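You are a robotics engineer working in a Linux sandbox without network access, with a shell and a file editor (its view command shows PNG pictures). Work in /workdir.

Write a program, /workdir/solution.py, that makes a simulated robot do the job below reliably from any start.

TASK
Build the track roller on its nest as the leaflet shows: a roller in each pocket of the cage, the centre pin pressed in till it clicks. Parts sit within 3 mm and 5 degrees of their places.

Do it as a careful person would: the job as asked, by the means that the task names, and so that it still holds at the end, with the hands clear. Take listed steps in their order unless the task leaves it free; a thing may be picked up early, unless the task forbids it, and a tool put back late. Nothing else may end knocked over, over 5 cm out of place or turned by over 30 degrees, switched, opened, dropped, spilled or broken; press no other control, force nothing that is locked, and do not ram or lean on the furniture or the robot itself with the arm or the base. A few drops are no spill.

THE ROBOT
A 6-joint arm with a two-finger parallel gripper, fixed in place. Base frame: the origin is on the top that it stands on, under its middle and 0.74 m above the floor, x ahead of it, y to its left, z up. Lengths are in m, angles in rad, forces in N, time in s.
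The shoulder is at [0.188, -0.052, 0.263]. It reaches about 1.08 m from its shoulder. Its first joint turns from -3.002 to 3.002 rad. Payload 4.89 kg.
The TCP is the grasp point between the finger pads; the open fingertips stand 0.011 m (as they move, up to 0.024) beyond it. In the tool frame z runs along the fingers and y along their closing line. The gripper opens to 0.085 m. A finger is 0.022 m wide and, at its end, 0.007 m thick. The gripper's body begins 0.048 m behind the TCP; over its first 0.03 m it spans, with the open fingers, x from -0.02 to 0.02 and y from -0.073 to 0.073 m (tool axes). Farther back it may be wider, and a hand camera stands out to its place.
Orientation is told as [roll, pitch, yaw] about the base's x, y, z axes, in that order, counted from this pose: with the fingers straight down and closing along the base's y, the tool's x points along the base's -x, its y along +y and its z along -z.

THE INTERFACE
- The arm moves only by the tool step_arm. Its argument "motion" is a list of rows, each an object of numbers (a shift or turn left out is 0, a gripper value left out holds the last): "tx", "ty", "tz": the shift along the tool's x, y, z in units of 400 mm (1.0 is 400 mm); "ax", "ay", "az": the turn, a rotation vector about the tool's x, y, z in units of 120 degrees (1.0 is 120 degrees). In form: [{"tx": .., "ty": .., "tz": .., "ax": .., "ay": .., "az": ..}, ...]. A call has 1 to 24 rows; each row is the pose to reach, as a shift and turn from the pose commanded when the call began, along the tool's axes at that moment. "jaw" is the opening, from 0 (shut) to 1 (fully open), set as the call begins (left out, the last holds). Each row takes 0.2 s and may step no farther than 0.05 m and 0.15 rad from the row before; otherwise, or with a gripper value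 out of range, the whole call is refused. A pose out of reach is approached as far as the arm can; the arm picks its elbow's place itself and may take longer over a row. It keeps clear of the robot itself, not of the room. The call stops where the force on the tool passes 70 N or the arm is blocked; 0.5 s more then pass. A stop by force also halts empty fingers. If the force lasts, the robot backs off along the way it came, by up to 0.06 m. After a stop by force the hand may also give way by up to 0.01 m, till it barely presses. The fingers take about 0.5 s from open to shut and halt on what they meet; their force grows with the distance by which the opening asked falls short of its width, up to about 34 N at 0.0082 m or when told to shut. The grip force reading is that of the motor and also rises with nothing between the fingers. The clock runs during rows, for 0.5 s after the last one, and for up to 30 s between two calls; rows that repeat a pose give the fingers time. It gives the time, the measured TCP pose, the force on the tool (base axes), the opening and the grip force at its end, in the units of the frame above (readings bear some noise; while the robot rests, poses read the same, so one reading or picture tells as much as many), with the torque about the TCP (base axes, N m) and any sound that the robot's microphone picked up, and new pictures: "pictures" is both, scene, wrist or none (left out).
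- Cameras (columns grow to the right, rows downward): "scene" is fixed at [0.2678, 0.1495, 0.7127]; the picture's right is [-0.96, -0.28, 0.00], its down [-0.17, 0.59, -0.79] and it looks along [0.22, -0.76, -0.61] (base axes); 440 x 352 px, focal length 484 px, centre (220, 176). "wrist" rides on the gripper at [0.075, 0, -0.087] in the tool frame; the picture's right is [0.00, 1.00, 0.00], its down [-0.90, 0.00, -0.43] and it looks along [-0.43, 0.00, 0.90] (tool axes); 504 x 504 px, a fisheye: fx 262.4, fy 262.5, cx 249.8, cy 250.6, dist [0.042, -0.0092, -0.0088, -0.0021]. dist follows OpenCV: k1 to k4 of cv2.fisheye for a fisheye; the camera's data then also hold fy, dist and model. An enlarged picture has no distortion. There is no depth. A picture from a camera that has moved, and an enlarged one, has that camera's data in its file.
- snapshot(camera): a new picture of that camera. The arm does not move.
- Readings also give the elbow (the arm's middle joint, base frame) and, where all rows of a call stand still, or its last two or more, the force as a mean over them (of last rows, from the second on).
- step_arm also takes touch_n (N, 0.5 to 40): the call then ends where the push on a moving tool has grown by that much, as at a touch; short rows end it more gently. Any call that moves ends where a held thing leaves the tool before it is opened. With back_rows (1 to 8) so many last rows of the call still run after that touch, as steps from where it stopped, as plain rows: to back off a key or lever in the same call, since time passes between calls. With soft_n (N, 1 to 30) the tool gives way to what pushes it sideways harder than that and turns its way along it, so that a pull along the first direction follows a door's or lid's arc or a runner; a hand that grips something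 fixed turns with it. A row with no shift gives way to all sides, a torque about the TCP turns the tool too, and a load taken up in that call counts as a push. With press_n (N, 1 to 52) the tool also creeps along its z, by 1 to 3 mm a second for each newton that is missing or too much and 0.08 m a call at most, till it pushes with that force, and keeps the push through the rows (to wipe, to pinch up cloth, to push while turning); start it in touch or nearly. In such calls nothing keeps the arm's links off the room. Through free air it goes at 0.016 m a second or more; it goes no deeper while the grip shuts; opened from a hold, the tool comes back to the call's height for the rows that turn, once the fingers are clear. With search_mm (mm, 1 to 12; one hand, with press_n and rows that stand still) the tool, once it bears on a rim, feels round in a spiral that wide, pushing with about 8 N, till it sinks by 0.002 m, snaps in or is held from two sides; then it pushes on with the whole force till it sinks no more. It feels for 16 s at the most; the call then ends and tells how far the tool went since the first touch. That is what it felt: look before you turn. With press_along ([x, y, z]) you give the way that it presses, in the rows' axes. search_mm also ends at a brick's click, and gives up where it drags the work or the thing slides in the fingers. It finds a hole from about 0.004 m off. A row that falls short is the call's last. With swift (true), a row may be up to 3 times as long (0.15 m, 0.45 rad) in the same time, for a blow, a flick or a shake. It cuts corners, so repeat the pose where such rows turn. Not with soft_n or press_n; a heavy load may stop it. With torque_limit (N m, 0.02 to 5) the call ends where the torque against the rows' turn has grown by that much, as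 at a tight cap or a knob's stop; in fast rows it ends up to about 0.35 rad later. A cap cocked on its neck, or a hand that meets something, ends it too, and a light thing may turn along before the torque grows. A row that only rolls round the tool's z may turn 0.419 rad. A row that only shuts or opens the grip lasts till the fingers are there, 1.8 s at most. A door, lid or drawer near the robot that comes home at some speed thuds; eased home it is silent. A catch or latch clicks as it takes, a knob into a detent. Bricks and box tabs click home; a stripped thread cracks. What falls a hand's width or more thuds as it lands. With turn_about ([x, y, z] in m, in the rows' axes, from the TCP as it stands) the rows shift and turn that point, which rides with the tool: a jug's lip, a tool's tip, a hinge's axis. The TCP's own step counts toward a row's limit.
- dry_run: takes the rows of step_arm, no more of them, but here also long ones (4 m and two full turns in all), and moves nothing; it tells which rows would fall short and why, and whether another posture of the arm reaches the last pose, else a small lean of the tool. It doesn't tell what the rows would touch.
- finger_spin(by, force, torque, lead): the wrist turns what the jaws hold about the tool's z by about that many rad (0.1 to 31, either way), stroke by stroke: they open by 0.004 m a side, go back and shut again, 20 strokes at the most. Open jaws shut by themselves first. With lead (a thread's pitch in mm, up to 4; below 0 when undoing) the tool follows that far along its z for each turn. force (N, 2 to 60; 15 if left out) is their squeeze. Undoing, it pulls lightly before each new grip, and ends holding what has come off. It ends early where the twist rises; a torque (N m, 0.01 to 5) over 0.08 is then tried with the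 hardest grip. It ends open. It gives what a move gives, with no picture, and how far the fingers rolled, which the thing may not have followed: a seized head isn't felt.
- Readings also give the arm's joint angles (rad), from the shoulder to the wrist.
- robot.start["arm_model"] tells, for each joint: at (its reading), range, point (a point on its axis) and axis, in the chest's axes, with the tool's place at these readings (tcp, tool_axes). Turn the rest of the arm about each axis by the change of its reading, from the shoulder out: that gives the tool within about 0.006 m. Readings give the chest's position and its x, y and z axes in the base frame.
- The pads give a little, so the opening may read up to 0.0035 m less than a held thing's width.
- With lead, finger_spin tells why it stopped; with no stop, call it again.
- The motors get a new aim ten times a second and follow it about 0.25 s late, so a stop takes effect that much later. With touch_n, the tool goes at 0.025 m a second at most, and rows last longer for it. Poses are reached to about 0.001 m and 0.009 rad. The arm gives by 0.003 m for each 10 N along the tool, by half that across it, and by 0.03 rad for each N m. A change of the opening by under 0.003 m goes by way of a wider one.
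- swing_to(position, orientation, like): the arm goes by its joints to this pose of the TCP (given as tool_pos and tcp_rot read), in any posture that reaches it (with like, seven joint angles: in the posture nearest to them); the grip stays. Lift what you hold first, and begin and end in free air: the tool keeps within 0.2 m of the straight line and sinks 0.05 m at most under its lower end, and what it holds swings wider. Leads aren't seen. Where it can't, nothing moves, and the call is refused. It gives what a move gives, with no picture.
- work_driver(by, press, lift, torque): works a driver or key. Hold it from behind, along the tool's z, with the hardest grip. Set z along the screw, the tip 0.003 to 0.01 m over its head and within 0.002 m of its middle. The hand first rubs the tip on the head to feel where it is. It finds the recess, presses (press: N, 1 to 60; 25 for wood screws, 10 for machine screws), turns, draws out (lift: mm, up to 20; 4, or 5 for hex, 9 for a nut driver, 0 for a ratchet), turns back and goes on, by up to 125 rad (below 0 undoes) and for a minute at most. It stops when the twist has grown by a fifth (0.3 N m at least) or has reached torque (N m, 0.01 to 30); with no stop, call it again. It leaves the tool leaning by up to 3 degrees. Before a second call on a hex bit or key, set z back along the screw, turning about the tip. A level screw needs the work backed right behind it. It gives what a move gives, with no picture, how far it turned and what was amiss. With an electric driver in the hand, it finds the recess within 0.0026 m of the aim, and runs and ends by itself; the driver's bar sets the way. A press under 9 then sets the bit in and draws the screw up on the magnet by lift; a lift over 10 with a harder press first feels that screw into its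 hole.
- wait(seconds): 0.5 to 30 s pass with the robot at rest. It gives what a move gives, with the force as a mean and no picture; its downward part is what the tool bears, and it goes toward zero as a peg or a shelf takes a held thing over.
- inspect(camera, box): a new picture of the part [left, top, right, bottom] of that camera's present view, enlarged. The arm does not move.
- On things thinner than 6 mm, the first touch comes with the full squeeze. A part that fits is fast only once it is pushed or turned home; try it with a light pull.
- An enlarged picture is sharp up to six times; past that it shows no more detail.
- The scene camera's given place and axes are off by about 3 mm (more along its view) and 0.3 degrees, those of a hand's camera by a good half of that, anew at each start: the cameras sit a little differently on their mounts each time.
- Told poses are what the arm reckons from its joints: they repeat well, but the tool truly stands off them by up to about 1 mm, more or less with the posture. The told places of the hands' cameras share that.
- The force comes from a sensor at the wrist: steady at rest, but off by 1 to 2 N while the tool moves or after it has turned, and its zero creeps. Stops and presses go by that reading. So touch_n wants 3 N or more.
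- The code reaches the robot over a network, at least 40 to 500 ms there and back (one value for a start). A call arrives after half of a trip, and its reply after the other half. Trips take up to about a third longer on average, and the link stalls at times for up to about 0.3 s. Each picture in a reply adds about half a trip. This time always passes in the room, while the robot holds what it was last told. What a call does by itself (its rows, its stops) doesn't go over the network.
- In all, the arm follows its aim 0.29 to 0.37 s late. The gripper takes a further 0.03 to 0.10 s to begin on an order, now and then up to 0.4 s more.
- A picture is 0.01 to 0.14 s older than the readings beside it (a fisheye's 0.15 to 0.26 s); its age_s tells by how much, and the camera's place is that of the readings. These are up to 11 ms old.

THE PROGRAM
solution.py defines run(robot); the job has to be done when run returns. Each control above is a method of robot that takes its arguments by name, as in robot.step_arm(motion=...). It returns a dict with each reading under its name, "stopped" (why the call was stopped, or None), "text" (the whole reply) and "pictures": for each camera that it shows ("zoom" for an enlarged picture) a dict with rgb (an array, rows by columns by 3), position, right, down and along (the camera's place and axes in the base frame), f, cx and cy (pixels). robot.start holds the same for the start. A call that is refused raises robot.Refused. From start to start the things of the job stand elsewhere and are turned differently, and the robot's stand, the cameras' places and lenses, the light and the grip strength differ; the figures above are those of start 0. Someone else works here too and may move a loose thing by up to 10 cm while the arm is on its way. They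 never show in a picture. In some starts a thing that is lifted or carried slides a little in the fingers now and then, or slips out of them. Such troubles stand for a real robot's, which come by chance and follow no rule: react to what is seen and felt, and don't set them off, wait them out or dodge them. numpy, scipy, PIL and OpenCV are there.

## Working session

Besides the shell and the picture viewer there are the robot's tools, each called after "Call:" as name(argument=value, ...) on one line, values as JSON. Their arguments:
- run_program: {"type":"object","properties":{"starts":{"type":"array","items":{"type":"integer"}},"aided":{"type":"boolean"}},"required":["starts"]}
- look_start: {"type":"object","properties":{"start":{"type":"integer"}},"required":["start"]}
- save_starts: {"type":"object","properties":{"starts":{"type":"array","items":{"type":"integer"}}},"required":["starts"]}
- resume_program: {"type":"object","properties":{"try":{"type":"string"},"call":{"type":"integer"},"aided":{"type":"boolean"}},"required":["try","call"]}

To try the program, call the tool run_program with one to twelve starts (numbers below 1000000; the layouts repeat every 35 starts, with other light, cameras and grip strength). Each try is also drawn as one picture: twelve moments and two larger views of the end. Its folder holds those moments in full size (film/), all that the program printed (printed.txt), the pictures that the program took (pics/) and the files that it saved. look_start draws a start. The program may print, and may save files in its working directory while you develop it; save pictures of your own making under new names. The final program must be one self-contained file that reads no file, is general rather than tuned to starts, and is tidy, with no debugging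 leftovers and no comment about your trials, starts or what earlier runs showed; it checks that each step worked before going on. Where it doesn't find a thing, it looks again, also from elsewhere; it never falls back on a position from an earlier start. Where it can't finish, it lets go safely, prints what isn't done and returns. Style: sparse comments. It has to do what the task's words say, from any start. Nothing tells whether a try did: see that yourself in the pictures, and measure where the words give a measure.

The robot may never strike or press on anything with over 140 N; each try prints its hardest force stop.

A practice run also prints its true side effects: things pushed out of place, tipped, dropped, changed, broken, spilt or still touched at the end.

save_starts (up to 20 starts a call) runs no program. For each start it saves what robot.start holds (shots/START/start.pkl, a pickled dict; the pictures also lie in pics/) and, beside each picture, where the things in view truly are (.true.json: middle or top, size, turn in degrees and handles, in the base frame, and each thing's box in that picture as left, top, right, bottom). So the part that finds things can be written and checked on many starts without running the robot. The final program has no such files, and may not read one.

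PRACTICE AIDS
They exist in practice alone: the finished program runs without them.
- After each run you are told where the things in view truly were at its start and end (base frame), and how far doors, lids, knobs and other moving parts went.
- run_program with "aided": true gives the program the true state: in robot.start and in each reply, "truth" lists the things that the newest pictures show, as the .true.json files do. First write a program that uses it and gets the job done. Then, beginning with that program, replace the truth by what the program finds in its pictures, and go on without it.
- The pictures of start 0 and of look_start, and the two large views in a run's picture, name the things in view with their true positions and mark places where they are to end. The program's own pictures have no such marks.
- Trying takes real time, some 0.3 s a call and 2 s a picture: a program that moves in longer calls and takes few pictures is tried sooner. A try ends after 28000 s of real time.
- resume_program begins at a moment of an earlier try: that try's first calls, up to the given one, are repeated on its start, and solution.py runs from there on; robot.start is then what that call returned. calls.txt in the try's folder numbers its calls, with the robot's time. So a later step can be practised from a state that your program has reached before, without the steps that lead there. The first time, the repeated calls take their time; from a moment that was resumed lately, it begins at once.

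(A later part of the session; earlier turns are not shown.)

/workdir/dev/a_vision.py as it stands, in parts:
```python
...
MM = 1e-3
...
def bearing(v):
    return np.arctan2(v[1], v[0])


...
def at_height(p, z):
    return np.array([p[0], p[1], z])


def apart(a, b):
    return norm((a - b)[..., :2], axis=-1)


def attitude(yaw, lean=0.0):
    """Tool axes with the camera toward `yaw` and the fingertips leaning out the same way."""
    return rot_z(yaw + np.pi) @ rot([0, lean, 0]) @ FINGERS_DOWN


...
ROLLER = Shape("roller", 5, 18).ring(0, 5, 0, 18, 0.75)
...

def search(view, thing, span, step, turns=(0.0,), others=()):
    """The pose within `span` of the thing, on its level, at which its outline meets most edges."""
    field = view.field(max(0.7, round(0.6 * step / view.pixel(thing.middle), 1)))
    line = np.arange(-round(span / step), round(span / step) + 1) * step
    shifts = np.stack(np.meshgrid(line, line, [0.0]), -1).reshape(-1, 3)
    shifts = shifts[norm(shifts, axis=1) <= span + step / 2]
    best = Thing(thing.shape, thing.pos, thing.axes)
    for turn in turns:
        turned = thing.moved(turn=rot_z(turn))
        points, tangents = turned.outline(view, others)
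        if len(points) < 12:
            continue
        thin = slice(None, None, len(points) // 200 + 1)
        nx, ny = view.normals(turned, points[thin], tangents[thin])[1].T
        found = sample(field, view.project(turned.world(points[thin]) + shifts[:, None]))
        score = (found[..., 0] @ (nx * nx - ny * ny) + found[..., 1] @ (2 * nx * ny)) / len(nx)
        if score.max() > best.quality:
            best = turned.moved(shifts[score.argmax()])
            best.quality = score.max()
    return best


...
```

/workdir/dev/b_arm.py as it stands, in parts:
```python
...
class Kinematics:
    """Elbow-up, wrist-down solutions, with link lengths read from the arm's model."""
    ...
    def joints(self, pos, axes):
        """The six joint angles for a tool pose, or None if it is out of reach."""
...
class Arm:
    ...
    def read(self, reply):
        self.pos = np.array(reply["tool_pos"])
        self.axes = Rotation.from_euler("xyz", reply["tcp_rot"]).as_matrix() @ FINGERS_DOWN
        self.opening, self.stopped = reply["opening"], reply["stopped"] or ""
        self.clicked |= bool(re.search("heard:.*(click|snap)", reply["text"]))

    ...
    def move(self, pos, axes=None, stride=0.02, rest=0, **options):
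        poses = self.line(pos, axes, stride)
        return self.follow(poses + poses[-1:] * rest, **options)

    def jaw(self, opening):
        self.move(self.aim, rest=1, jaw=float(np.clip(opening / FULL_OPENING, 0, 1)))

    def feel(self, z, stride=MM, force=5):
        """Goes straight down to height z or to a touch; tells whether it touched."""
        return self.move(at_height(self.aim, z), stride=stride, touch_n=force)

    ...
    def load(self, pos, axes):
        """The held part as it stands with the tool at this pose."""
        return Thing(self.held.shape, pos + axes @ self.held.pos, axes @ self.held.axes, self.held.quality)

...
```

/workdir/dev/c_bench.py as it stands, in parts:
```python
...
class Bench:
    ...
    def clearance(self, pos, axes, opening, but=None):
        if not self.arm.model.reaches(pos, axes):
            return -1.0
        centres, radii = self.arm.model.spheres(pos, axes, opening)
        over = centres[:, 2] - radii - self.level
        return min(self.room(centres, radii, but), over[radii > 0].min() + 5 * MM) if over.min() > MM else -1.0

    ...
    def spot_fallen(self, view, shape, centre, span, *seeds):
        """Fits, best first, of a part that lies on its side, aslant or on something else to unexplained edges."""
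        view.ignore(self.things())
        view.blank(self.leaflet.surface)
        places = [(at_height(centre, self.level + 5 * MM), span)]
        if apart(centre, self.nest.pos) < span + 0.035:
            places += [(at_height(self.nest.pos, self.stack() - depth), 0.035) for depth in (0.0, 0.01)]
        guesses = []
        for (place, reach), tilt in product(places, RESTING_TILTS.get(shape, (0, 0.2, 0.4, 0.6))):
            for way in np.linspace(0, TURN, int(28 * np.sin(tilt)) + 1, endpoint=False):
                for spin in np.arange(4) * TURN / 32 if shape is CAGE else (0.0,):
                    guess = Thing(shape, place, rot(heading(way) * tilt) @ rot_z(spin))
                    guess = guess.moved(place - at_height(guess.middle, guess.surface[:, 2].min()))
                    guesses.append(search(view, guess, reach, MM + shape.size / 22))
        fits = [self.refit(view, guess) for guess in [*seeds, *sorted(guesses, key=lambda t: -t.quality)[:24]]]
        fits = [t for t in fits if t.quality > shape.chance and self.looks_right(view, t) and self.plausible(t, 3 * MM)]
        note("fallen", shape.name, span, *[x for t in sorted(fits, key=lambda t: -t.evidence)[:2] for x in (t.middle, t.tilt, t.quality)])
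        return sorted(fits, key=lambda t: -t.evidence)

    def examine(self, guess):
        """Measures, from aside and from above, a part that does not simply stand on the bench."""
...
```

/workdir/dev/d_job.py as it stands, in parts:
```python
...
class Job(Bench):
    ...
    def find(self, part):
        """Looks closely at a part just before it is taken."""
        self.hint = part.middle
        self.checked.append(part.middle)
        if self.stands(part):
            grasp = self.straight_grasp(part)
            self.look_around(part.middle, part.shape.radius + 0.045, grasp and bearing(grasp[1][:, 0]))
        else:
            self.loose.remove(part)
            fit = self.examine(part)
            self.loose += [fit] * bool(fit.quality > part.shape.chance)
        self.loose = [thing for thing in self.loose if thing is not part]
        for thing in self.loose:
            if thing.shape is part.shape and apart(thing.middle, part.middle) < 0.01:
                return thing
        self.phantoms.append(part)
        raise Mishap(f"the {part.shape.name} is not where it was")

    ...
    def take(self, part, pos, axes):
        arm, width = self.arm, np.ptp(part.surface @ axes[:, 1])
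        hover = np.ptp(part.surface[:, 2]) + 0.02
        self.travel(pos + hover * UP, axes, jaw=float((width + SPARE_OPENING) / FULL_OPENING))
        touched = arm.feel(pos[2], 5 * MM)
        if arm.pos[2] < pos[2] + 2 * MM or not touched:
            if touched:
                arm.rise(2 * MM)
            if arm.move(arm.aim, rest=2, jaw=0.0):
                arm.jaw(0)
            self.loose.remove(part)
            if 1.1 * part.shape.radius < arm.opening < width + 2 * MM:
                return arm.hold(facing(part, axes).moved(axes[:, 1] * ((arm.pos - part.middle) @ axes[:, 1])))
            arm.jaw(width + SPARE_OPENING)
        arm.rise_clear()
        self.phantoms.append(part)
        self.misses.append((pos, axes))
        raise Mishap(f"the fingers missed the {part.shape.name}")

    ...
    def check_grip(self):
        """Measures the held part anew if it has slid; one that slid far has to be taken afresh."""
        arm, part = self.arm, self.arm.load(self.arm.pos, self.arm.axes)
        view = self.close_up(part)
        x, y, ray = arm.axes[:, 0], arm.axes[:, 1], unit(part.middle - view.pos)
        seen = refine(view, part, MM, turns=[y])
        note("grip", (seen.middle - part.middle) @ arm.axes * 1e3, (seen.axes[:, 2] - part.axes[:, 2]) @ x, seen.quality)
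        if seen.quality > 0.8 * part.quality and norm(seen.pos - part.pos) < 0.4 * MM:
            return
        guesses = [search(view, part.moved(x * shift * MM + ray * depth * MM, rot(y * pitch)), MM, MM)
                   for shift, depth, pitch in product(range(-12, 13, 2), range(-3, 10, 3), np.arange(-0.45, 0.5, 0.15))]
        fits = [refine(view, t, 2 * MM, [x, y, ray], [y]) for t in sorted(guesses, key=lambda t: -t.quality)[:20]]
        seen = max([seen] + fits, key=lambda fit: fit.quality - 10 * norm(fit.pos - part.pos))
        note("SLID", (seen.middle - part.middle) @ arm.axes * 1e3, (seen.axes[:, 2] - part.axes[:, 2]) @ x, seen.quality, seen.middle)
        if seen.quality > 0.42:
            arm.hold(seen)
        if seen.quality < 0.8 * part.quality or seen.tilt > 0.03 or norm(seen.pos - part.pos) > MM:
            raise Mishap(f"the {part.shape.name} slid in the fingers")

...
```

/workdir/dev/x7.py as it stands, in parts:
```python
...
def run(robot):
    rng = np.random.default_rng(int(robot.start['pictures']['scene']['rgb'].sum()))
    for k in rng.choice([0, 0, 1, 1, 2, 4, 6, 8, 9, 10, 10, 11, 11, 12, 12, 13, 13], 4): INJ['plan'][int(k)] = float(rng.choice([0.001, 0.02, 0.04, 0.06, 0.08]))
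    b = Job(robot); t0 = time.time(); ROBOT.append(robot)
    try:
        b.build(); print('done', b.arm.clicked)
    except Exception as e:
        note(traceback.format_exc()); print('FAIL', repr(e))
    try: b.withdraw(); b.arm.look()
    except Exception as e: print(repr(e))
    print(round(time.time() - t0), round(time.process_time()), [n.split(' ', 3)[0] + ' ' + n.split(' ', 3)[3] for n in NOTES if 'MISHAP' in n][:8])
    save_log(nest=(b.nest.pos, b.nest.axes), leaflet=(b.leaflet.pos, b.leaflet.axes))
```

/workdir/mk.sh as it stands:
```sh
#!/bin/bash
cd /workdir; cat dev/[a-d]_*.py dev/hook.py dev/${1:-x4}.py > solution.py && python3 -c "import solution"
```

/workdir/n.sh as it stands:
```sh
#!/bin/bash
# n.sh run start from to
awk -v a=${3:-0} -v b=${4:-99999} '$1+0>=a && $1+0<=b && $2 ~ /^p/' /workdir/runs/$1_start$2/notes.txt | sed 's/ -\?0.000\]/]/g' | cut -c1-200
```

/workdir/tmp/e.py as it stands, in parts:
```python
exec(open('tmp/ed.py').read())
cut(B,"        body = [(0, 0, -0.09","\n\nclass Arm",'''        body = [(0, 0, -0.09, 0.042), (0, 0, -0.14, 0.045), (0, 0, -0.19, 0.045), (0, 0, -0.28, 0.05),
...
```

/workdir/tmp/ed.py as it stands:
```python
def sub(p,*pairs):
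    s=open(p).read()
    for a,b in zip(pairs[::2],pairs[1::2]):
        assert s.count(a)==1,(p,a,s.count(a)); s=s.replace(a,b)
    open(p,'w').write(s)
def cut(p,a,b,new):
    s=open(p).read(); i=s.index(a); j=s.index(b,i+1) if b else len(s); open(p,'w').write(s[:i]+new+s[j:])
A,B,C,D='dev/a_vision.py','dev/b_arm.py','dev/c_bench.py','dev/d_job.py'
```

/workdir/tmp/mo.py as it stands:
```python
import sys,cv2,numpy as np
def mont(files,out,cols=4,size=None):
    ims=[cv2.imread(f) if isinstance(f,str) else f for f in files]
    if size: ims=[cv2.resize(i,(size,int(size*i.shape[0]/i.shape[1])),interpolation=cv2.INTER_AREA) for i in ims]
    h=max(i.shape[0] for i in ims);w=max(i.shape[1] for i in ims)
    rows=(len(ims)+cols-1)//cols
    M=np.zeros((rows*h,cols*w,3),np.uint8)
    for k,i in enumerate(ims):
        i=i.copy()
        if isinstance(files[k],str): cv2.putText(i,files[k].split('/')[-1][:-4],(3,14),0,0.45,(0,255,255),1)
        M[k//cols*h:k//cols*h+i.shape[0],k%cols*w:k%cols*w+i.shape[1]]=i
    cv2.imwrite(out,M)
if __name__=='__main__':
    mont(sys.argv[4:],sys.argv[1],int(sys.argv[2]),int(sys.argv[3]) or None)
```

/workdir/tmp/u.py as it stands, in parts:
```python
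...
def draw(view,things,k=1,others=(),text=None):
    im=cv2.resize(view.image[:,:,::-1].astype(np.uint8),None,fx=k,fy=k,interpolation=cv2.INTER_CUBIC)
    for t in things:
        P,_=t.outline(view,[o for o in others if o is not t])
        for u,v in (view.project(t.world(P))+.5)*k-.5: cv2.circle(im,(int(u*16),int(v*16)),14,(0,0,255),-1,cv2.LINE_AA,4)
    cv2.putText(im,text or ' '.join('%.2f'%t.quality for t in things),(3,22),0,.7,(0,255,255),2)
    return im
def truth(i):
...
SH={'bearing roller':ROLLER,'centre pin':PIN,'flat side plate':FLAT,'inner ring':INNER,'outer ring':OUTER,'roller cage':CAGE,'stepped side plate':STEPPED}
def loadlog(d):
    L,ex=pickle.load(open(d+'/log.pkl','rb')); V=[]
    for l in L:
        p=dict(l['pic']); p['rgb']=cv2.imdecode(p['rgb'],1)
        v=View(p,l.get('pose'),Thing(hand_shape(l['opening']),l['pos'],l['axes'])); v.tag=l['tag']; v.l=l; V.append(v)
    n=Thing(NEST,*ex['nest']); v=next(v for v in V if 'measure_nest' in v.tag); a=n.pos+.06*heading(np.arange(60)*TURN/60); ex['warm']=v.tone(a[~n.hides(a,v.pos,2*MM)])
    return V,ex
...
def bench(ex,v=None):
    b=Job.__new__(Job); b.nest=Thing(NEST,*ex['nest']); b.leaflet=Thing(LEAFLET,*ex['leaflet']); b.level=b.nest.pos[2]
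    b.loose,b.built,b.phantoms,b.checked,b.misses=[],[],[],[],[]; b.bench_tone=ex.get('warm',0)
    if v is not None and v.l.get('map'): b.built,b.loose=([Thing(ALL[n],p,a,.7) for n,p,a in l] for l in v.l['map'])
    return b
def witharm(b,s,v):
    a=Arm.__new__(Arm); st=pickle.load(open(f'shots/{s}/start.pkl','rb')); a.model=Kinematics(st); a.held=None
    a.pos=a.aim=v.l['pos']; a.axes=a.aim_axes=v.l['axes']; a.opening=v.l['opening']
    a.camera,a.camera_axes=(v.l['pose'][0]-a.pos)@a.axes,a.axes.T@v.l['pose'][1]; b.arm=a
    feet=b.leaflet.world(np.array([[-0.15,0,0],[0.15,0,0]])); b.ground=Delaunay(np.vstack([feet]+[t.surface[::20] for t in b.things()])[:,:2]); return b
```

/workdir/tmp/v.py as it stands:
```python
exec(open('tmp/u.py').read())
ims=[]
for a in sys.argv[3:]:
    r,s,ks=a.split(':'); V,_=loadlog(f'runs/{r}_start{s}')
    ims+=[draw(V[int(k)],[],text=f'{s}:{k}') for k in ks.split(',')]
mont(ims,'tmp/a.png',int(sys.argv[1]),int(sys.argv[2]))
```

```bash
cd /workdir && cp -r dev tmp/dev_v4; ./n.sh 019 39 20 200 | grep -v settle | cut -c1-220; awk '$2>166 && $2<177' runs/019_start39/calls.txt; grep -h "SLID" -B1 runs/019_*/notes.txt; grep -h "STOP" runs/019_*/notes.txt | sed 's/; the commanded pose is now the measured one//' | cut -c1-120; grep -h "press" runs/019_*/notes.txt | tr '\n' ';'
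```

```text
29 p6 calibration [-1.133 2.343 0.755] [0.607 -0.524] 0.4633 [0.82, 0.81, 0.8, 0.83, 0.81]
37 p6 rise -0.0001
64 p12 rol 0.82 rac 0.94 ste 0.83 out 0.75 fla 0.77 inn 0.71 cen 0.78 blo 0.86 rol 0.82 rol 0.82 rol 0.77 rol 0.76 rol 0.74 rol 0.71 rol 0.71 rol 0.68
76 p13 rearrange roller [0.868 -0.661 0.009] 0.0000 0.7964 0.7200
98 p13 put down True 0.7180 True [0.495 -0.294 -0.100]
106 p14 rearrange roller [0.936 -0.558 0.009] 0.0000 0.9487 0.6400
127 p14 put down True 0.6390 True [0.018 -0.293 0.093]
134 p15 rearrange roller [0.843 -0.526 0.009] 0.0000 0.9141 0.1600
154 p15 put down True 0.1610 True [-0.525 -0.141 0.092]
169 p16 STOP stopped in row 1: the force on the tool passed its limit at 70 N (the readings are from after the stop); the commanded pose is now the measured one [0.404 -0.348 0.024] 0.0000
175 p16 MISHAP the fingers missed the stepped side plate
188 p19 took stepped side plate 0.0568 [0.015 -0.085 0.010] 0.7808
197 p20 grip [0.007 -0.009] 0.0012 0.8282
69 167.2 s step_arm
70 168.7 s step_arm
71 170.1 s step_arm
72 171.9 s step_arm
73 174.7 s step_arm
74 176.7 s step_arm
652 p91 grip [0.537 -0.003 0.001] -0.0086 0.6255
652 p91 SLID [0.551 0.008 -0.001] -0.0094 0.6282 [0.596 -0.393 0.091]
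--
586 p82 grip [0.229 -0.049 0.001] -0.0123 0.6349
586 p82 SLID [0.229 -0.049 0.001] -0.0123 0.6349 [0.594 -0.253 0.093]
--
138 p21 grip [1.079 0.139 0.002] 0.0149 0.5530
138 p21 SLID [-0.271 0.026 3.115] 0.0000 0.8051 [0.700 0.143 0.044]
--
116 p17 grip [1.757 -0.505 -0.004] -0.0280 0.5096
116 p17 SLID [-0.026 0.021 2.563] 0.0053 0.7970 [0.430 -0.490 0.038]
--
765 p97 grip [-0.287 0.011 -0.000] 0.0098 0.7888
765 p97 SLID [-0.353 0.006 0.104] 0.0099 0.7907 [0.428 -0.491 0.092]
--
148 p18 grip [1.553 -0.504 0.004] -0.0159 0.3383
148 p18 SLID [0.423 -0.011 3.195] -0.0038 0.7926 [0.749 0.092 0.036]
391 p55 STOP stopped in row 8: the held thing left the tool [0.478 -0.463 0.093] 0.0000
501 p70 STOP stopped in row 11: the held thing left the tool [0.561 -0.500 0.099] 0.0000
394 p60 STOP stopped in row 1: the held thing left the tool [0.613 -0.412 0.087] 0.0000
169 p16 STOP stopped in row 1: the force on the tool passed its limit at 70 N (the readings are from after the stop) [0.
467 p79 STOP stopped in row 9: the held thing left the tool [0.685 -0.053 0.122] 0.0000
478 p75 STOP stopped in row 8: the held thing left the tool [0.717 -0.421 0.084] 0.0000
437 p65 STOP stopped in row 6: the held thing left the tool [0.613 -0.236 0.096] 0.0000
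269 p36 STOP stopped in row 8: the held thing left the tool [0.377 -0.543 0.083] 0.0000
695 p86 STOP stopped in row 8: the held thing left the tool [0.323 -0.561 0.084] 0.0000
635 p87 STOP stopped in row 9: the held thing left the tool [0.692 0.068 0.130] 0.0000
570 p85 press 22 -0.0001 True;679 p93 press 22 -0.0002 True;633 p85 press 22 0.0001 True;580 p88 press 22 -0.0000 True;520 p87 press 22 0.0002 True;618 p84 press 22 0.0001 True;625 p89 press 22 0.0001 True;552 p88 press 22 0.0001 True;583 p88 press 22 -0.0000 True;805 p99 press 22 0.0001 True;743 p99 press 22 0.0004 True;
```

```bash
cd /workdir && python3 - <<'EOF'
exec(open('tmp/ed.py').read())
sub(D,"for t in sorted(guesses, key=lambda t: -t.quality)[:20]]\n","for t in [part] + best_first(guesses)[:20]]\n",
"""            if arm.move(arm.aim, rest=2, jaw=0.0):
                arm.jaw(0)
            self.loose.remove(part)
            if 1.1 * part.shape.radius < arm.opening < width + 2 * MM:
""","""            self.loose.remove(part)
            if arm.shut_on(width) and arm.opening > 1.1 * part.shape.radius:
""")
sub(C,"*sorted(guesses, key=lambda t: -t.quality)[:24]]]","*best_first(guesses)[:24]]]")
sub(A,"def search(view","def best_first(things):\n    return sorted(things, key=lambda thing: -thing.quality)\n\n\ndef search(view")
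sub(B,"    def feel(",'''    def shut_on(self, width):
        """Grips a part. The fingertips sink as they shut, so a wide part is first felt for."""
        if width > 0.04:
            self.jaw(width - 6 * MM)
            if self.opening < width - 4.8 * MM:
                return False
        if self.move(self.aim, rest=2, jaw=0.0):
            self.jaw(0)
        return self.opening < width + 2 * MM

    def feel(''')
sub('dev/x7.py',"rng.choice([0, 0, 1, 1, 2, 4, 6, 8, 9, 10, 10, 11, 11, 12, 12, 13, 13], 4)","rng.choice([0, 1, 1, 2, 3, 4, 5, 6, 7, 8, 9, 10, 10, 11, 11, 12, 13, 13], 5)","[0.001, 0.02, 0.04, 0.06, 0.08]","[0.02, 0.03, 0.04, 0.06, 0.08, 0.12]")
EOF
./mk.sh x7
```

```text
(no output)
```

Call:
run_program(starts=[17,34,26,39,11,12,14,20], aided=true)

```text
start 17: the program ran to its end; ended at 1096 s after 501 calls; force stops 0; side effects: none; picture: runs/020_start17/film.png
truly, at the start (base frame, m): stepped side plate middle [0.788, -0.31, 0.005], turned 120.0 degrees; roller cage middle [0.714, -0.469, 0.005], turned 17.0 degrees; inner ring middle [0.569, -0.442, 0.01], turned -151.0 degrees; outer ring middle [0.747, -0.575, 0.011], turned 40.0 degrees; flat side plate middle [0.88, -0.438, 0.004], turned 132.0 degrees; bearing roller middle [0.598, -0.267, 0.009], turned 178.0 degrees; bearing roller middle [0.488, -0.382, 0.009], turned 1.0 degrees; bearing roller middle [0.487, -0.424, 0.009], turned 108.0 degrees; bearing roller middle [0.407, -0.284, 0.009], turned 174.0 degrees; bearing roller middle [0.572, -0.045, 0.009], turned 65.0 degrees; bearing roller middle [0.559, -0.37, 0.009], turned 78.0 degrees; bearing roller middle [0.583, -0.3, 0.009], turned 58.0 degrees; centre pin middle [0.589, -0.121,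 0.022], turned -46.0 degrees; belt pulley middle [0.387, -0.009, 0.007], turned -45.0 degrees; spacer sleeve middle [0.333, -0.047, 0.006], turned -45.0 degrees; nylon roller middle [0.392, 0.064, 0.01], turned -45.0 degrees
truly, at the end (base frame, m): stepped side plate middle [0.666, -0.324, 0.029], turned 92.0 degrees; outer ring middle [0.667, -0.323, 0.043], turned -54.0 degrees; flat side plate middle [0.667, -0.324, 0.059], turned 177.0 degrees; centre pin middle [0.666, -0.324, 0.051], turned -1.0 degrees; leaflet middle [0.903, -0.142, 0.133], turned -57.0 degrees
done True
1209 107 ['114 the fingers missed the stepped side plate', '116 the stepped side plate is not where it was', '137 the stepped side plate slipped out', '259 the roller cage slipped (test 0.030)', '485 the roller slipped (test 0.120)', '669 the roller slipped out', '699 the roller slipped out', '805 the inner ring slipped (test 0.040)']

start 34: the program ran to its end; ended at 803 s after 459 calls; force stops 0; side effects: none; picture: runs/020_start34/film.png
truly, at the start (base frame, m): stepped side plate middle [0.95, 0.016, 0.005], turned 18.0 degrees; roller cage middle [0.97, 0.198, 0.005], turned 82.0 degrees; inner ring middle [0.67, -0.097, 0.01], turned -110.0 degrees; outer ring middle [1.066, -0.032, 0.011], turned -77.0 degrees; flat side plate middle [0.774, 0.007, 0.004], turned -13.0 degrees; bearing roller middle [0.44, -0.032, 0.009], turned 144.0 degrees; bearing roller middle [0.632, -0.046, 0.009], turned 121.0 degrees; bearing roller middle [0.508, -0.019, 0.009], turned 8.0 degrees; bearing roller middle [0.53, 0.13, 0.009], turned 27.0 degrees; bearing roller middle [0.785, -0.074, 0.009], turned 151.0 degrees; bearing roller middle [0.65,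 0.21, 0.009], turned 117.0 degrees; bearing roller middle [0.857, -0.042, 0.009], turned -52.0 degrees; bearing roller middle [0.761, 0.177, 0.009], turned 93.0 degrees; centre pin middle [0.639, 0.052, 0.022], turned 54.0 degrees; leaflet middle [0.691, 0.348, 0.133], turned -5.0 degrees; belt pulley middle [0.33, 0.117, 0.007], turned 0.0 degrees
truly, at the end (base frame, m): stepped side plate middle [0.75, 0.092, 0.029], turned 108.0 degrees; outer ring middle [0.751, 0.093, 0.043], turned 36.0 degrees; flat side plate middle [0.75, 0.092, 0.059], turned 31.0 degrees; centre pin middle [0.75, 0.092, 0.051], turned 99.0 degrees; leaflet middle [0.691, 0.348, 0.133], turned -5.0 degrees
done True
964 59 ['160 the roller cage slipped (test 0.120)', '177 the fingers missed the roller cage', '180 the roller cage is not where it was', '400 the roller slipped (test 0.030)', '581 the inner ring slipped (test 0.040)', '692 the outer ring slipped (test 0.120)']

start 26: the program ran to its end; ended at 875 s after 478 calls; force stops 0; side effects: none; picture: runs/020_start26/film.png
truly, at the start (base frame, m): stepped side plate middle [0.693, -0.632, 0.005], turned 39.0 degrees; roller cage middle [0.416, -0.553, 0.005], turned -143.0 degrees; inner ring middle [0.666, -0.357, 0.01], turned -39.0 degrees; outer ring middle [0.775, -0.731, 0.011], turned -48.0 degrees; flat side plate middle [0.888, -0.534, 0.004], turned -114.0 degrees; bearing roller middle [0.633, -0.305, 0.009], turned 146.0 degrees; bearing roller middle [0.469, -0.284, 0.009], turned -6.0 degrees; bearing roller middle [0.45, -0.51, 0.009], turned 53.0 degrees; bearing roller middle [0.74, -0.691, 0.009], turned -15.0 degrees; bearing roller middle [0.333, -0.508, 0.009],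 turned 57.0 degrees; bearing roller middle [0.556, -0.369, 0.009], turned 11.0 degrees; bearing roller middle [0.494, -0.528, 0.009], turned -91.0 degrees; bearing roller middle [0.649, -0.411, 0.009], turned 154.0 degrees; centre pin middle [0.314, -0.367, 0.022], turned -133.0 degrees; spacer sleeve middle [0.262, -0.189, 0.006], turned -45.0 degrees; spacer sleeve middle [0.228, -0.155, 0.006], turned -45.0 degrees
truly, at the end (base frame, m): stepped side plate middle [0.596, -0.465, 0.029], turned -142.0 degrees; outer ring middle [0.596, -0.464, 0.043], turned -60.0 degrees; flat side plate middle [0.596, -0.465, 0.059], turned -71.0 degrees; centre pin middle [0.596, -0.465, 0.051], turned -34.0 degrees; leaflet middle [0.75, -0.24, 0.133], turned -45.0 degrees
done True
1006 67 ['135 the roller slipped out', '499 the inner ring slipped (test 0.030)', '624 the outer ring slipped (test 0.120)', '683 the flat side plate slipped out', '739 the centre pin slipped (test 0.060)', '821 the centre pin slipped out']

start 39: the program ran to its end; ended at 1892 s after 816 calls; force stops 0; side effects: none; picture: runs/020_start39/film.png
truly, at the start (base frame, m): stepped side plate middle [0.404, -0.348, 0.005], turned 10.0 degrees; roller cage middle [0.455, -0.479, 0.005], turned 138.0 degrees; inner ring middle [0.567, -0.257, 0.01], turned -133.0 degrees; outer ring middle [0.71, -0.342, 0.011], turned 119.0 degrees; flat side plate middle [0.511, -0.542, 0.004], turned 149.0 degrees; bearing roller middle [0.757, -0.444, 0.009], turned -47.0 degrees; bearing roller middle [0.689, -0.579, 0.009], turned -32.0 degrees; bearing roller middle [0.868, -0.66, 0.009], turned 174.0 degrees; bearing roller middle [0.936, -0.557, 0.009], turned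 -38.0 degrees; bearing roller middle [0.547, -0.601, 0.009], turned 153.0 degrees; bearing roller middle [0.632, -0.702, 0.009], turned -127.0 degrees; bearing roller middle [0.843, -0.526, 0.009], turned -146.0 degrees; centre pin middle [0.768, -0.493, 0.022], turned 12.0 degrees; leaflet middle [0.449, -0.748, 0.133], turned 137.0 degrees
truly, at the end (base frame, m): stepped side plate middle [0.607, -0.524, 0.029], turned 79.0 degrees; roller cage middle [0.607, -0.525, 0.037], turned -135.0 degrees; inner ring middle [0.567, -0.257, 0.01], turned -133.0 degrees; outer ring middle [0.71, -0.342, 0.011], turned 119.0 degrees; flat side plate middle [0.511, -0.542, 0.004], turned 149.0 degrees; bearing roller middle [0.627, -0.525, 0.044], turned -36.0 degrees; bearing roller middle [0.607, -0.544, 0.044], turned -2.0 degrees; bearing roller middle [0.934, -0.635, 0.005], turned 112.0 degrees; bearing roller middle [0.622, -0.51, 0.044], turned 28.0 degrees; bearing roller middle [0.587, -0.525, 0.044], turned -157.0 degrees; bearing roller middle [0.593, -0.539, 0.044], turned 38.0 degrees; bearing roller middle [0.622, -0.539, 0.044], turned 60.0 degrees; bearing roller middle [0.593, -0.51, 0.044], turned -157.0 degrees; centre pin middle [0.766, -0.471, 0.022], turned 11.0 degrees; spacer sleeve middle [0.94, -0.801, 0.006], turned 135.0 degrees; leaflet middle [0.449, -0.748, 0.133], turned 137.0 degrees
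FAIL GiveUp('too many steps went wrong')
1787 260 ['88 the fingers missed the roller', '415 the stepped side plate slipped (test 0.060)', '538 the roller cage slipped (test 0.040)', '881 the roller slipped (test 0.060)']

start 11: the program ran to its end; ended at 1292 s after 664 calls; force stops 0; side effects: none; picture: runs/020_start11/film.png
truly, at the start (base frame, m): stepped side plate middle [0.584, -0.573, 0.005], turned -42.0 degrees; roller cage middle [0.362, -0.361, 0.005], turned -77.0 degrees; inner ring middle [0.346, -0.643, 0.01], turned -135.0 degrees; outer ring middle [0.26, -0.527, 0.011], turned -6.0 degrees; flat side plate middle [0.441, -0.424, 0.004], turned -83.0 degrees; bearing roller middle [0.52, -0.538, 0.009], turned 81.0 degrees; bearing roller middle [0.564, -0.501, 0.009], turned -166.0 degrees; bearing roller middle [0.515, -0.405, 0.009], turned 179.0 degrees; bearing roller middle [0.479, -0.499, 0.009], turned 161.0 degrees; bearing roller middle [0.6, -0.476, 0.009], turned -105.0 degrees; bearing roller middle [0.409, -0.533, 0.009], turned -95.0 degrees; bearing roller middle [0.567, -0.82, 0.009], turned 107.0 degrees; bearing roller middle [0.528, -0.437, 0.009], turned -132.0 degrees; centre pin middle [0.642, -0.751, 0.022], turned -169.0 degrees; blue cloth middle [0.368, 0.162, 0.048], its own corners [[0.252, 0.172, 0.047], [0.333, 0.058, 0.035], [0.438, 0.168, 0.057], [0.36, 0.287, 0.035]], 38% lying open
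truly, at the end (base frame, m): stepped side plate middle [0.466, -0.595, 0.029], turned 2.0 degrees; outer ring middle [0.466, -0.596, 0.043], turned 39.0 degrees; flat side plate middle [0.466, -0.596, 0.059], turned -38.0 degrees; centre pin middle [0.466, -0.596, 0.051], turned -108.0 degrees; leaflet middle [0.259, -0.802, 0.133], turned 145.0 degrees
done True
1528 269 ['118 the stepped side plate slipped out', '176 the roller cage slipped (test 0.020)', '345 the roller cage slid in the fingers', '412 the roller slipped (test 0.040)', '477 the roller slipped (test 0.020)', '1127 the centre pin slipped (test 0.030)', '1198 the centre pin slipped out']

start 12: the program ran to its end; ended at 814 s after 489 calls; force stops 0; side effects: none; picture: runs/020_start12/film.png
truly, at the start (base frame, m): stepped side plate middle [0.604, -0.345, 0.005], turned -73.0 degrees; roller cage middle [0.77, -0.609, 0.005], turned 161.0 degrees; inner ring middle [0.392, -0.483, 0.01], turned 124.0 degrees; outer ring middle [0.606, -0.706, 0.011], turned 152.0 degrees; flat side plate middle [0.505, -0.619, 0.004], turned -82.0 degrees; bearing roller middle [0.474, -0.54, 0.009], turned -132.0 degrees; bearing roller middle [0.323, -0.428, 0.009], turned 177.0 degrees; bearing roller middle [0.436, -0.539, 0.009], turned 171.0 degrees; bearing roller middle [0.461, -0.464, 0.009], turned 60.0 degrees; bearing roller middle [0.672, -0.538, 0.009], turned -54.0 degrees; bearing roller middle [0.327, -0.391, 0.009], turned -148.0 degrees; bearing roller middle [0.683, -0.619, 0.009], turned -146.0 degrees; bearing roller middle [0.699, -0.472, 0.009], turned 113.0 degrees; centre pin middle [0.45, -0.238, 0.022], turned 134.0 degrees
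truly, at the end (base frame, m): stepped side plate middle [0.596, -0.465, 0.029], turned -25.0 degrees; outer ring middle [0.596, -0.465, 0.043], turned -118.0 degrees; flat side plate middle [0.596, -0.466, 0.059], turned -61.0 degrees; centre pin middle [0.596, -0.466, 0.051], turned -137.0 degrees; leaflet middle [0.84, -0.323, 0.133], turned -42.0 degrees
done True
981 75 ['94 the stepped side plate slipped (test 0.120)', '200 the roller slipped (test 0.030)', '291 the roller slipped out', '358 the roller slipped (test 0.020)', '424 the roller slipped out', '508 the roller slipped out', '682 the flat side plate slipped (test 0.030)']

start 14: the program ran to its end; ended at 1153 s after 657 calls; force stops 0; side effects: none; picture: runs/020_start14/film.png
truly, at the start (base frame, m): stepped side plate middle [0.87, -0.624, 0.005], turned -89.0 degrees; roller cage middle [0.678, -0.648, 0.005], turned 150.0 degrees; inner ring middle [0.659, -0.236, 0.01], turned -37.0 degrees; outer ring middle [0.553, -0.486, 0.011], turned 111.0 degrees; flat side plate middle [0.591, -0.34, 0.004], turned 35.0 degrees; bearing roller middle [0.498, -0.162, 0.009], turned -150.0 degrees; bearing roller middle [0.418, -0.37, 0.009], turned -146.0 degrees; bearing roller middle [0.726, -0.543, 0.009], turned -59.0 degrees; bearing roller middle [0.39, -0.344, 0.009], turned -65.0 degrees; bearing roller middle [0.56, -0.139, 0.009], turned -106.0 degrees; bearing roller middle [0.47, -0.434, 0.009], turned -20.0 degrees; bearing roller middle [0.761, -0.396, 0.009], turned 69.0 degrees; bearing roller middle [0.674, -0.56, 0.009], turned -15.0 degrees; centre pin middle [0.74, -0.436, 0.022], turned -7.0 degrees
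truly, at the end (base frame, m): 
FAIL Mishap('the outer ring does not go in')
1374 88 ['144 the roller cage slipped (test 0.060)', '187 the roller is not where it was', '361 the roller slipped out', '448 the roller slipped (test 0.120)', '546 the roller slipped out', '671 the outer ring slipped (test 0.030)', '735 the outer ring does not go in', '815 the outer ring does not go in']

start 20: the program ran to its end; ended at 807 s after 429 calls; force stops 0; side effects: none; picture: runs/020_start20/film.png
truly, at the start (base frame, m): stepped side plate middle [0.784, -0.533, 0.005], turned 19.0 degrees; roller cage middle [0.617, -0.495, 0.005], turned 50.0 degrees; inner ring middle [0.613, -0.155, 0.01], turned 78.0 degrees; outer ring middle [0.458, -0.401, 0.011], turned 75.0 degrees; flat side plate middle [0.736, -0.336, 0.004], turned 39.0 degrees; bearing roller middle [0.364, -0.156, 0.009], turned -132.0 degrees; bearing roller middle [0.563, -0.127, 0.009], turned 155.0 degrees; bearing roller middle [0.538, -0.44, 0.009], turned 125.0 degrees; bearing roller middle [0.553, -0.225, 0.009], turned -121.0 degrees; bearing roller middle [0.686, -0.239, 0.009], turned 161.0 degrees; bearing roller middle [0.513, -0.253, 0.009], turned 78.0 degrees; bearing roller middle [0.661, -0.222, 0.009], turned 179.0 degrees; bearing roller middle [0.339, -0.34, 0.009], turned -109.0 degrees; centre pin middle [0.673, -0.289, 0.022], turned 123.0 degrees
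truly, at the end (base frame, m): stepped side plate middle [0.595, -0.324, 0.029], turned 101.0 degrees; outer ring middle [0.595, -0.324, 0.043], turned 120.0 degrees; flat side plate middle [0.595, -0.324, 0.059], turned 84.0 degrees; centre pin middle [0.595, -0.324, 0.051], turned 71.0 degrees; leaflet middle [0.815, -0.142, 0.133], turned -46.0 degrees
done True
919 56 ['81 the stepped side plate slipped (test 0.040)', '510 the inner ring slipped (test 0.020)', '736 the centre pin slipped (test 0.040)']
```

```bash
cd /workdir && ./n.sh 020 39 70 400 | grep -v "settle\|fallen" | cut -c1-110 | head -24; echo ...; ./n.sh 020 39 1700 | grep -v "settle\|fallen" | cut -c1-110 | tail -4; echo; ./n.sh 020 14 660 830 | grep -v "settle\|grip" | cut -c1-130; python3 tmp/v.py 4 400 020:39:13,14
```

```text
76 p13 rearrange roller [0.867 -0.660 0.009] 0.0000 0.8012 0.6400
88 p13 MISHAP the fingers missed the roller
103 p16 examine roller [0.933 -0.634 0.006] 1.73 0.50 [0.934 -0.635 0.006] 1.51 0.45 [0.933 -0.634 0.005] 1.56
116 p19 examine roller [0.933 -0.635 0.005] 1.60 0.52 [0.933 -0.635 0.005] 1.57 0.47 [0.933 -0.635 0.005] 1.56
139 p23 examine roller [0.933 -0.634 0.007] 1.76 0.46 [0.933 -0.635 0.006] 1.52 0.47 [0.933 -0.635 0.005] 1.58
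344 p45 rearrange roller [0.936 -0.557 0.009] 0.0000 0.7926 0.6400
363 p45 put down True 0.6390 True [0.242 -0.234 -0.417]
370 p46 rearrange roller [0.843 -0.526 0.009] 0.0000 0.9058 0.1600
389 p46 put down True 0.1620 True [0.484 0.102 -0.100]
...
1863 p164 put down True -0.0040 True [0.214 -0.097 0.100]
1869 p165 rearrange centre pin [0.766 -0.472 0.022] 0.0000 0.9768 -0.0000
1885 p165 put down True -0.0040 True [0.547 -0.372 -0.013]
1889 p165 Traceback (most recent call last):

666 p105 took outer ring 0.0597 [0.007 0.060 0.006] 0.7898
669 p105 DROP outer ring 0.0300 [0.631 -0.425 0.085]
671 p105 MISHAP the outer ring slipped (test 0.030)
676 p107 confirm outer ring [-1.833 -0.936 -0.198] 0.1760 0.0000
680 p109 confirm outer ring [-1.457 -1.112 0.376] 0.1822 0.0000
686 p112 confirm inner ring [0.287 -0.036 -0.147] 0.8534 0.0000
697 p114 took outer ring 0.0599 [-0.051 -0.012 -0.037] 0.7550
710 p115 insert True [-1.020 -1.154 -19.335]
724 p116 insert True [0.055 -1.022 -19.839]
734 p117 insert True [-0.979 -0.949 -19.538]
735 p117 MISHAP the outer ring does not go in
743 p117 put down True -0.0000 True [-0.140 1.734 -0.080]
751 p119 confirm outer ring [-0.820 0.746 3.944] 0.1807 0.0000
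761 p121 took outer ring 0.0597 [-0.078 0.009 -0.058] 0.7567
784 p122 insert True [-0.149 -1.090 -19.565]
796 p123 insert True [0.286 -1.232 -19.366]
814 p124 insert True [-0.778 -0.588 -19.768]
815 p124 MISHAP the outer ring does not go in
823 p124 put down True 0.0040 True [0.650 1.060 -0.031]
830 p126 confirm outer ring [-0.267 -0.234 3.145] 0.1840 0.0000
```

```bash
cd /workdir && python3 tmp/v.py 4 400 020:39:13,14,15,16 020:14:106,107,111,112
```

```text
(no output)
```

View /workdir/tmp/a.png

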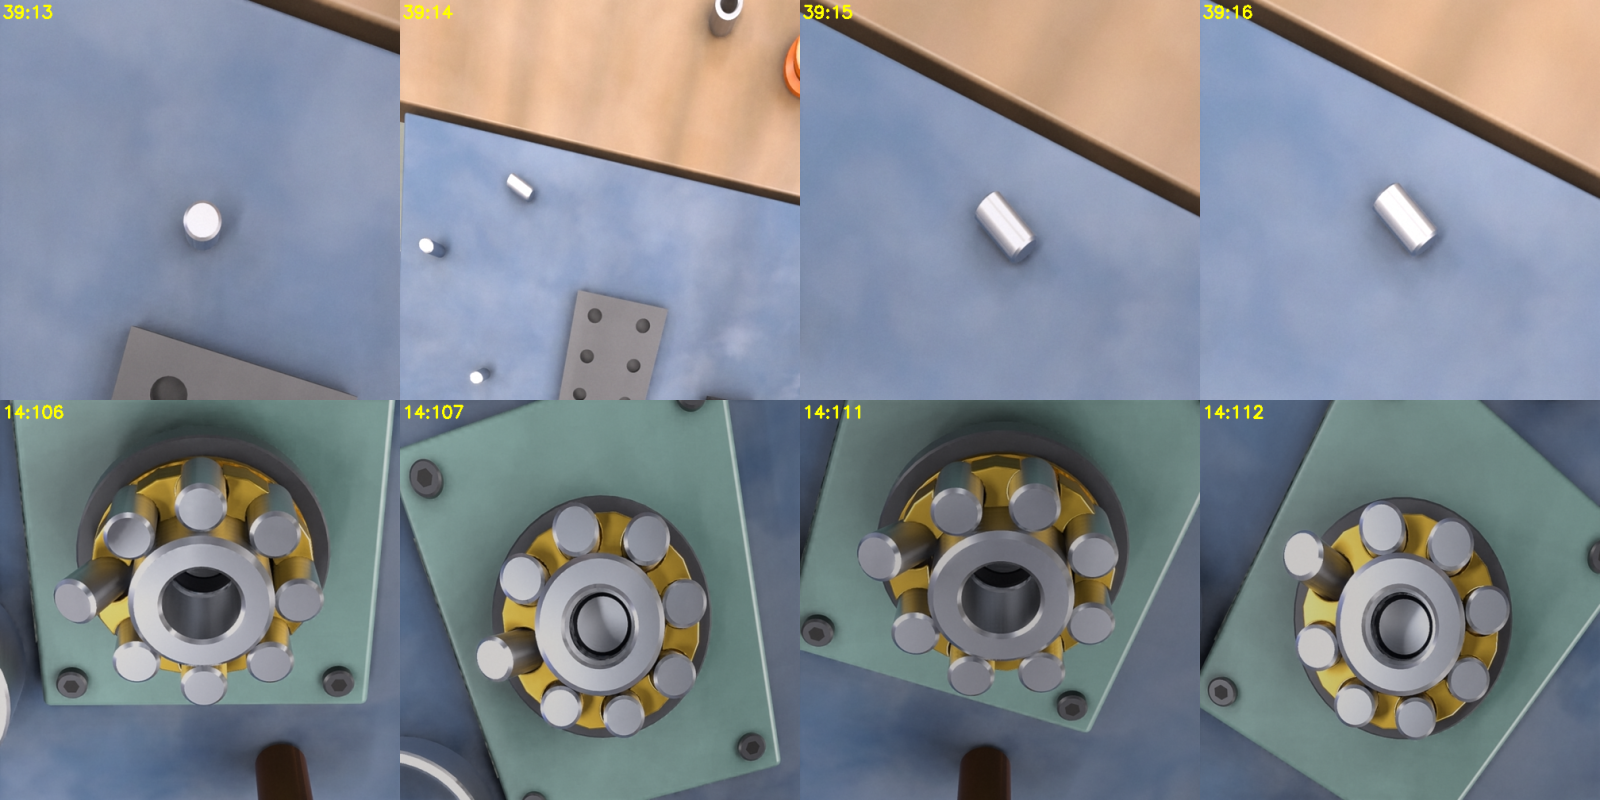

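```bash
cd /workdir && cat > tmp/t.py <<'EOF'
exec(open('tmp/u.py').read())
V,ex=loadlog('runs/020_start39'); b=witharm(bench(ex,V[16]),4,V[16]); m=b.arm.model
b.look_at=lambda p,r,slant:V[(15,16)[slant==0]]
g=b.spot_fallen(V[14],ROLLER,np.r_[.93,-.63,0],.05)[0]; f=b.examine(g)
print(m.shoulder,apart(f.middle,m.shoulder),bearing(f.middle-m.shoulder),bearing(f.axes[:,2]),b.level)
for lean in np.arange(.6,1.5,.1):
    o=[]
    for yaw in np.arange(-1.6,.4,.1):
        axes=attitude(yaw,lean); pos=at_height(f.middle,.004)-axes@[-.009,0,.0243]
        if m.joints(pos,axes) is not None: o.append('%.1f:%.2f/%.0f'%(yaw,m.joints(pos,axes)[2],1e3*b.clearance(pos,axes,.02)))
    print('%.1f'%lean,*o)
mont([draw(V[k],[f],3)[500:1000,500:1000] for k in (15,16)],'tmp/a.png',2,500)
for s in range(35):
    st=pickle.load(open(f'shots/{s}/start.pkl','rb')); sh=Kinematics(st).shoulder
    print(s,'%.2f'%max(apart(np.array(t['centre']),sh) for t in truth(s) if t['name'] in SH),end='; ')
EOF
python3 tmp/t.py | cut -c1-600
```

```text
fallen roller 0.05 [ 0.933 -0.633  0.009] 1.239 0.646 [ 0.933 -0.634  0.007] 1.375 0.661
fallen roller 0.015 [ 0.932 -0.634  0.006] 1.48 0.537 [ 0.933 -0.636  0.006] 1.617 0.541
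examine roller [ 0.933 -0.634  0.005] 1.53 0.46 [ 0.933 -0.636  0.005] 1.59 0.51 [ 0.933 -0.634  0.007] 1.30 0.51 [ 0.933 -0.634  0.007] 1.36 0.52
[0.0601 0.0001 0.263 ] 1.0787525421039377 -0.6283334306181795 0.4300975405262107 0.00011895051861539677
0.6
0.7
0.8
0.9
1.0 -0.6:0.01/-1000
1.1
1.2
1.3
1.4
0 1.00; 1 0.89; 2 0.98; 3 0.99; 4 1.04; 5 0.90; 6 0.88; 7 1.00; 8 0.94; 9 0.99; 10 0.85; 11 0.96; 12 0.94; 13 0.96; 14 1.02; 15 1.04; 16 1.05; 17 0.93; 18 0.99; 19 1.02; 20 0.90; 21 1.03; 22 0.98; 23 1.02; 24 0.92; 25 0.88; 26 1.02; 27 0.98; 28 0.92; 29 0.96; 30 0.91; 31 0.94; 32 1.01; 33 0.89; 34 1.01; 
```

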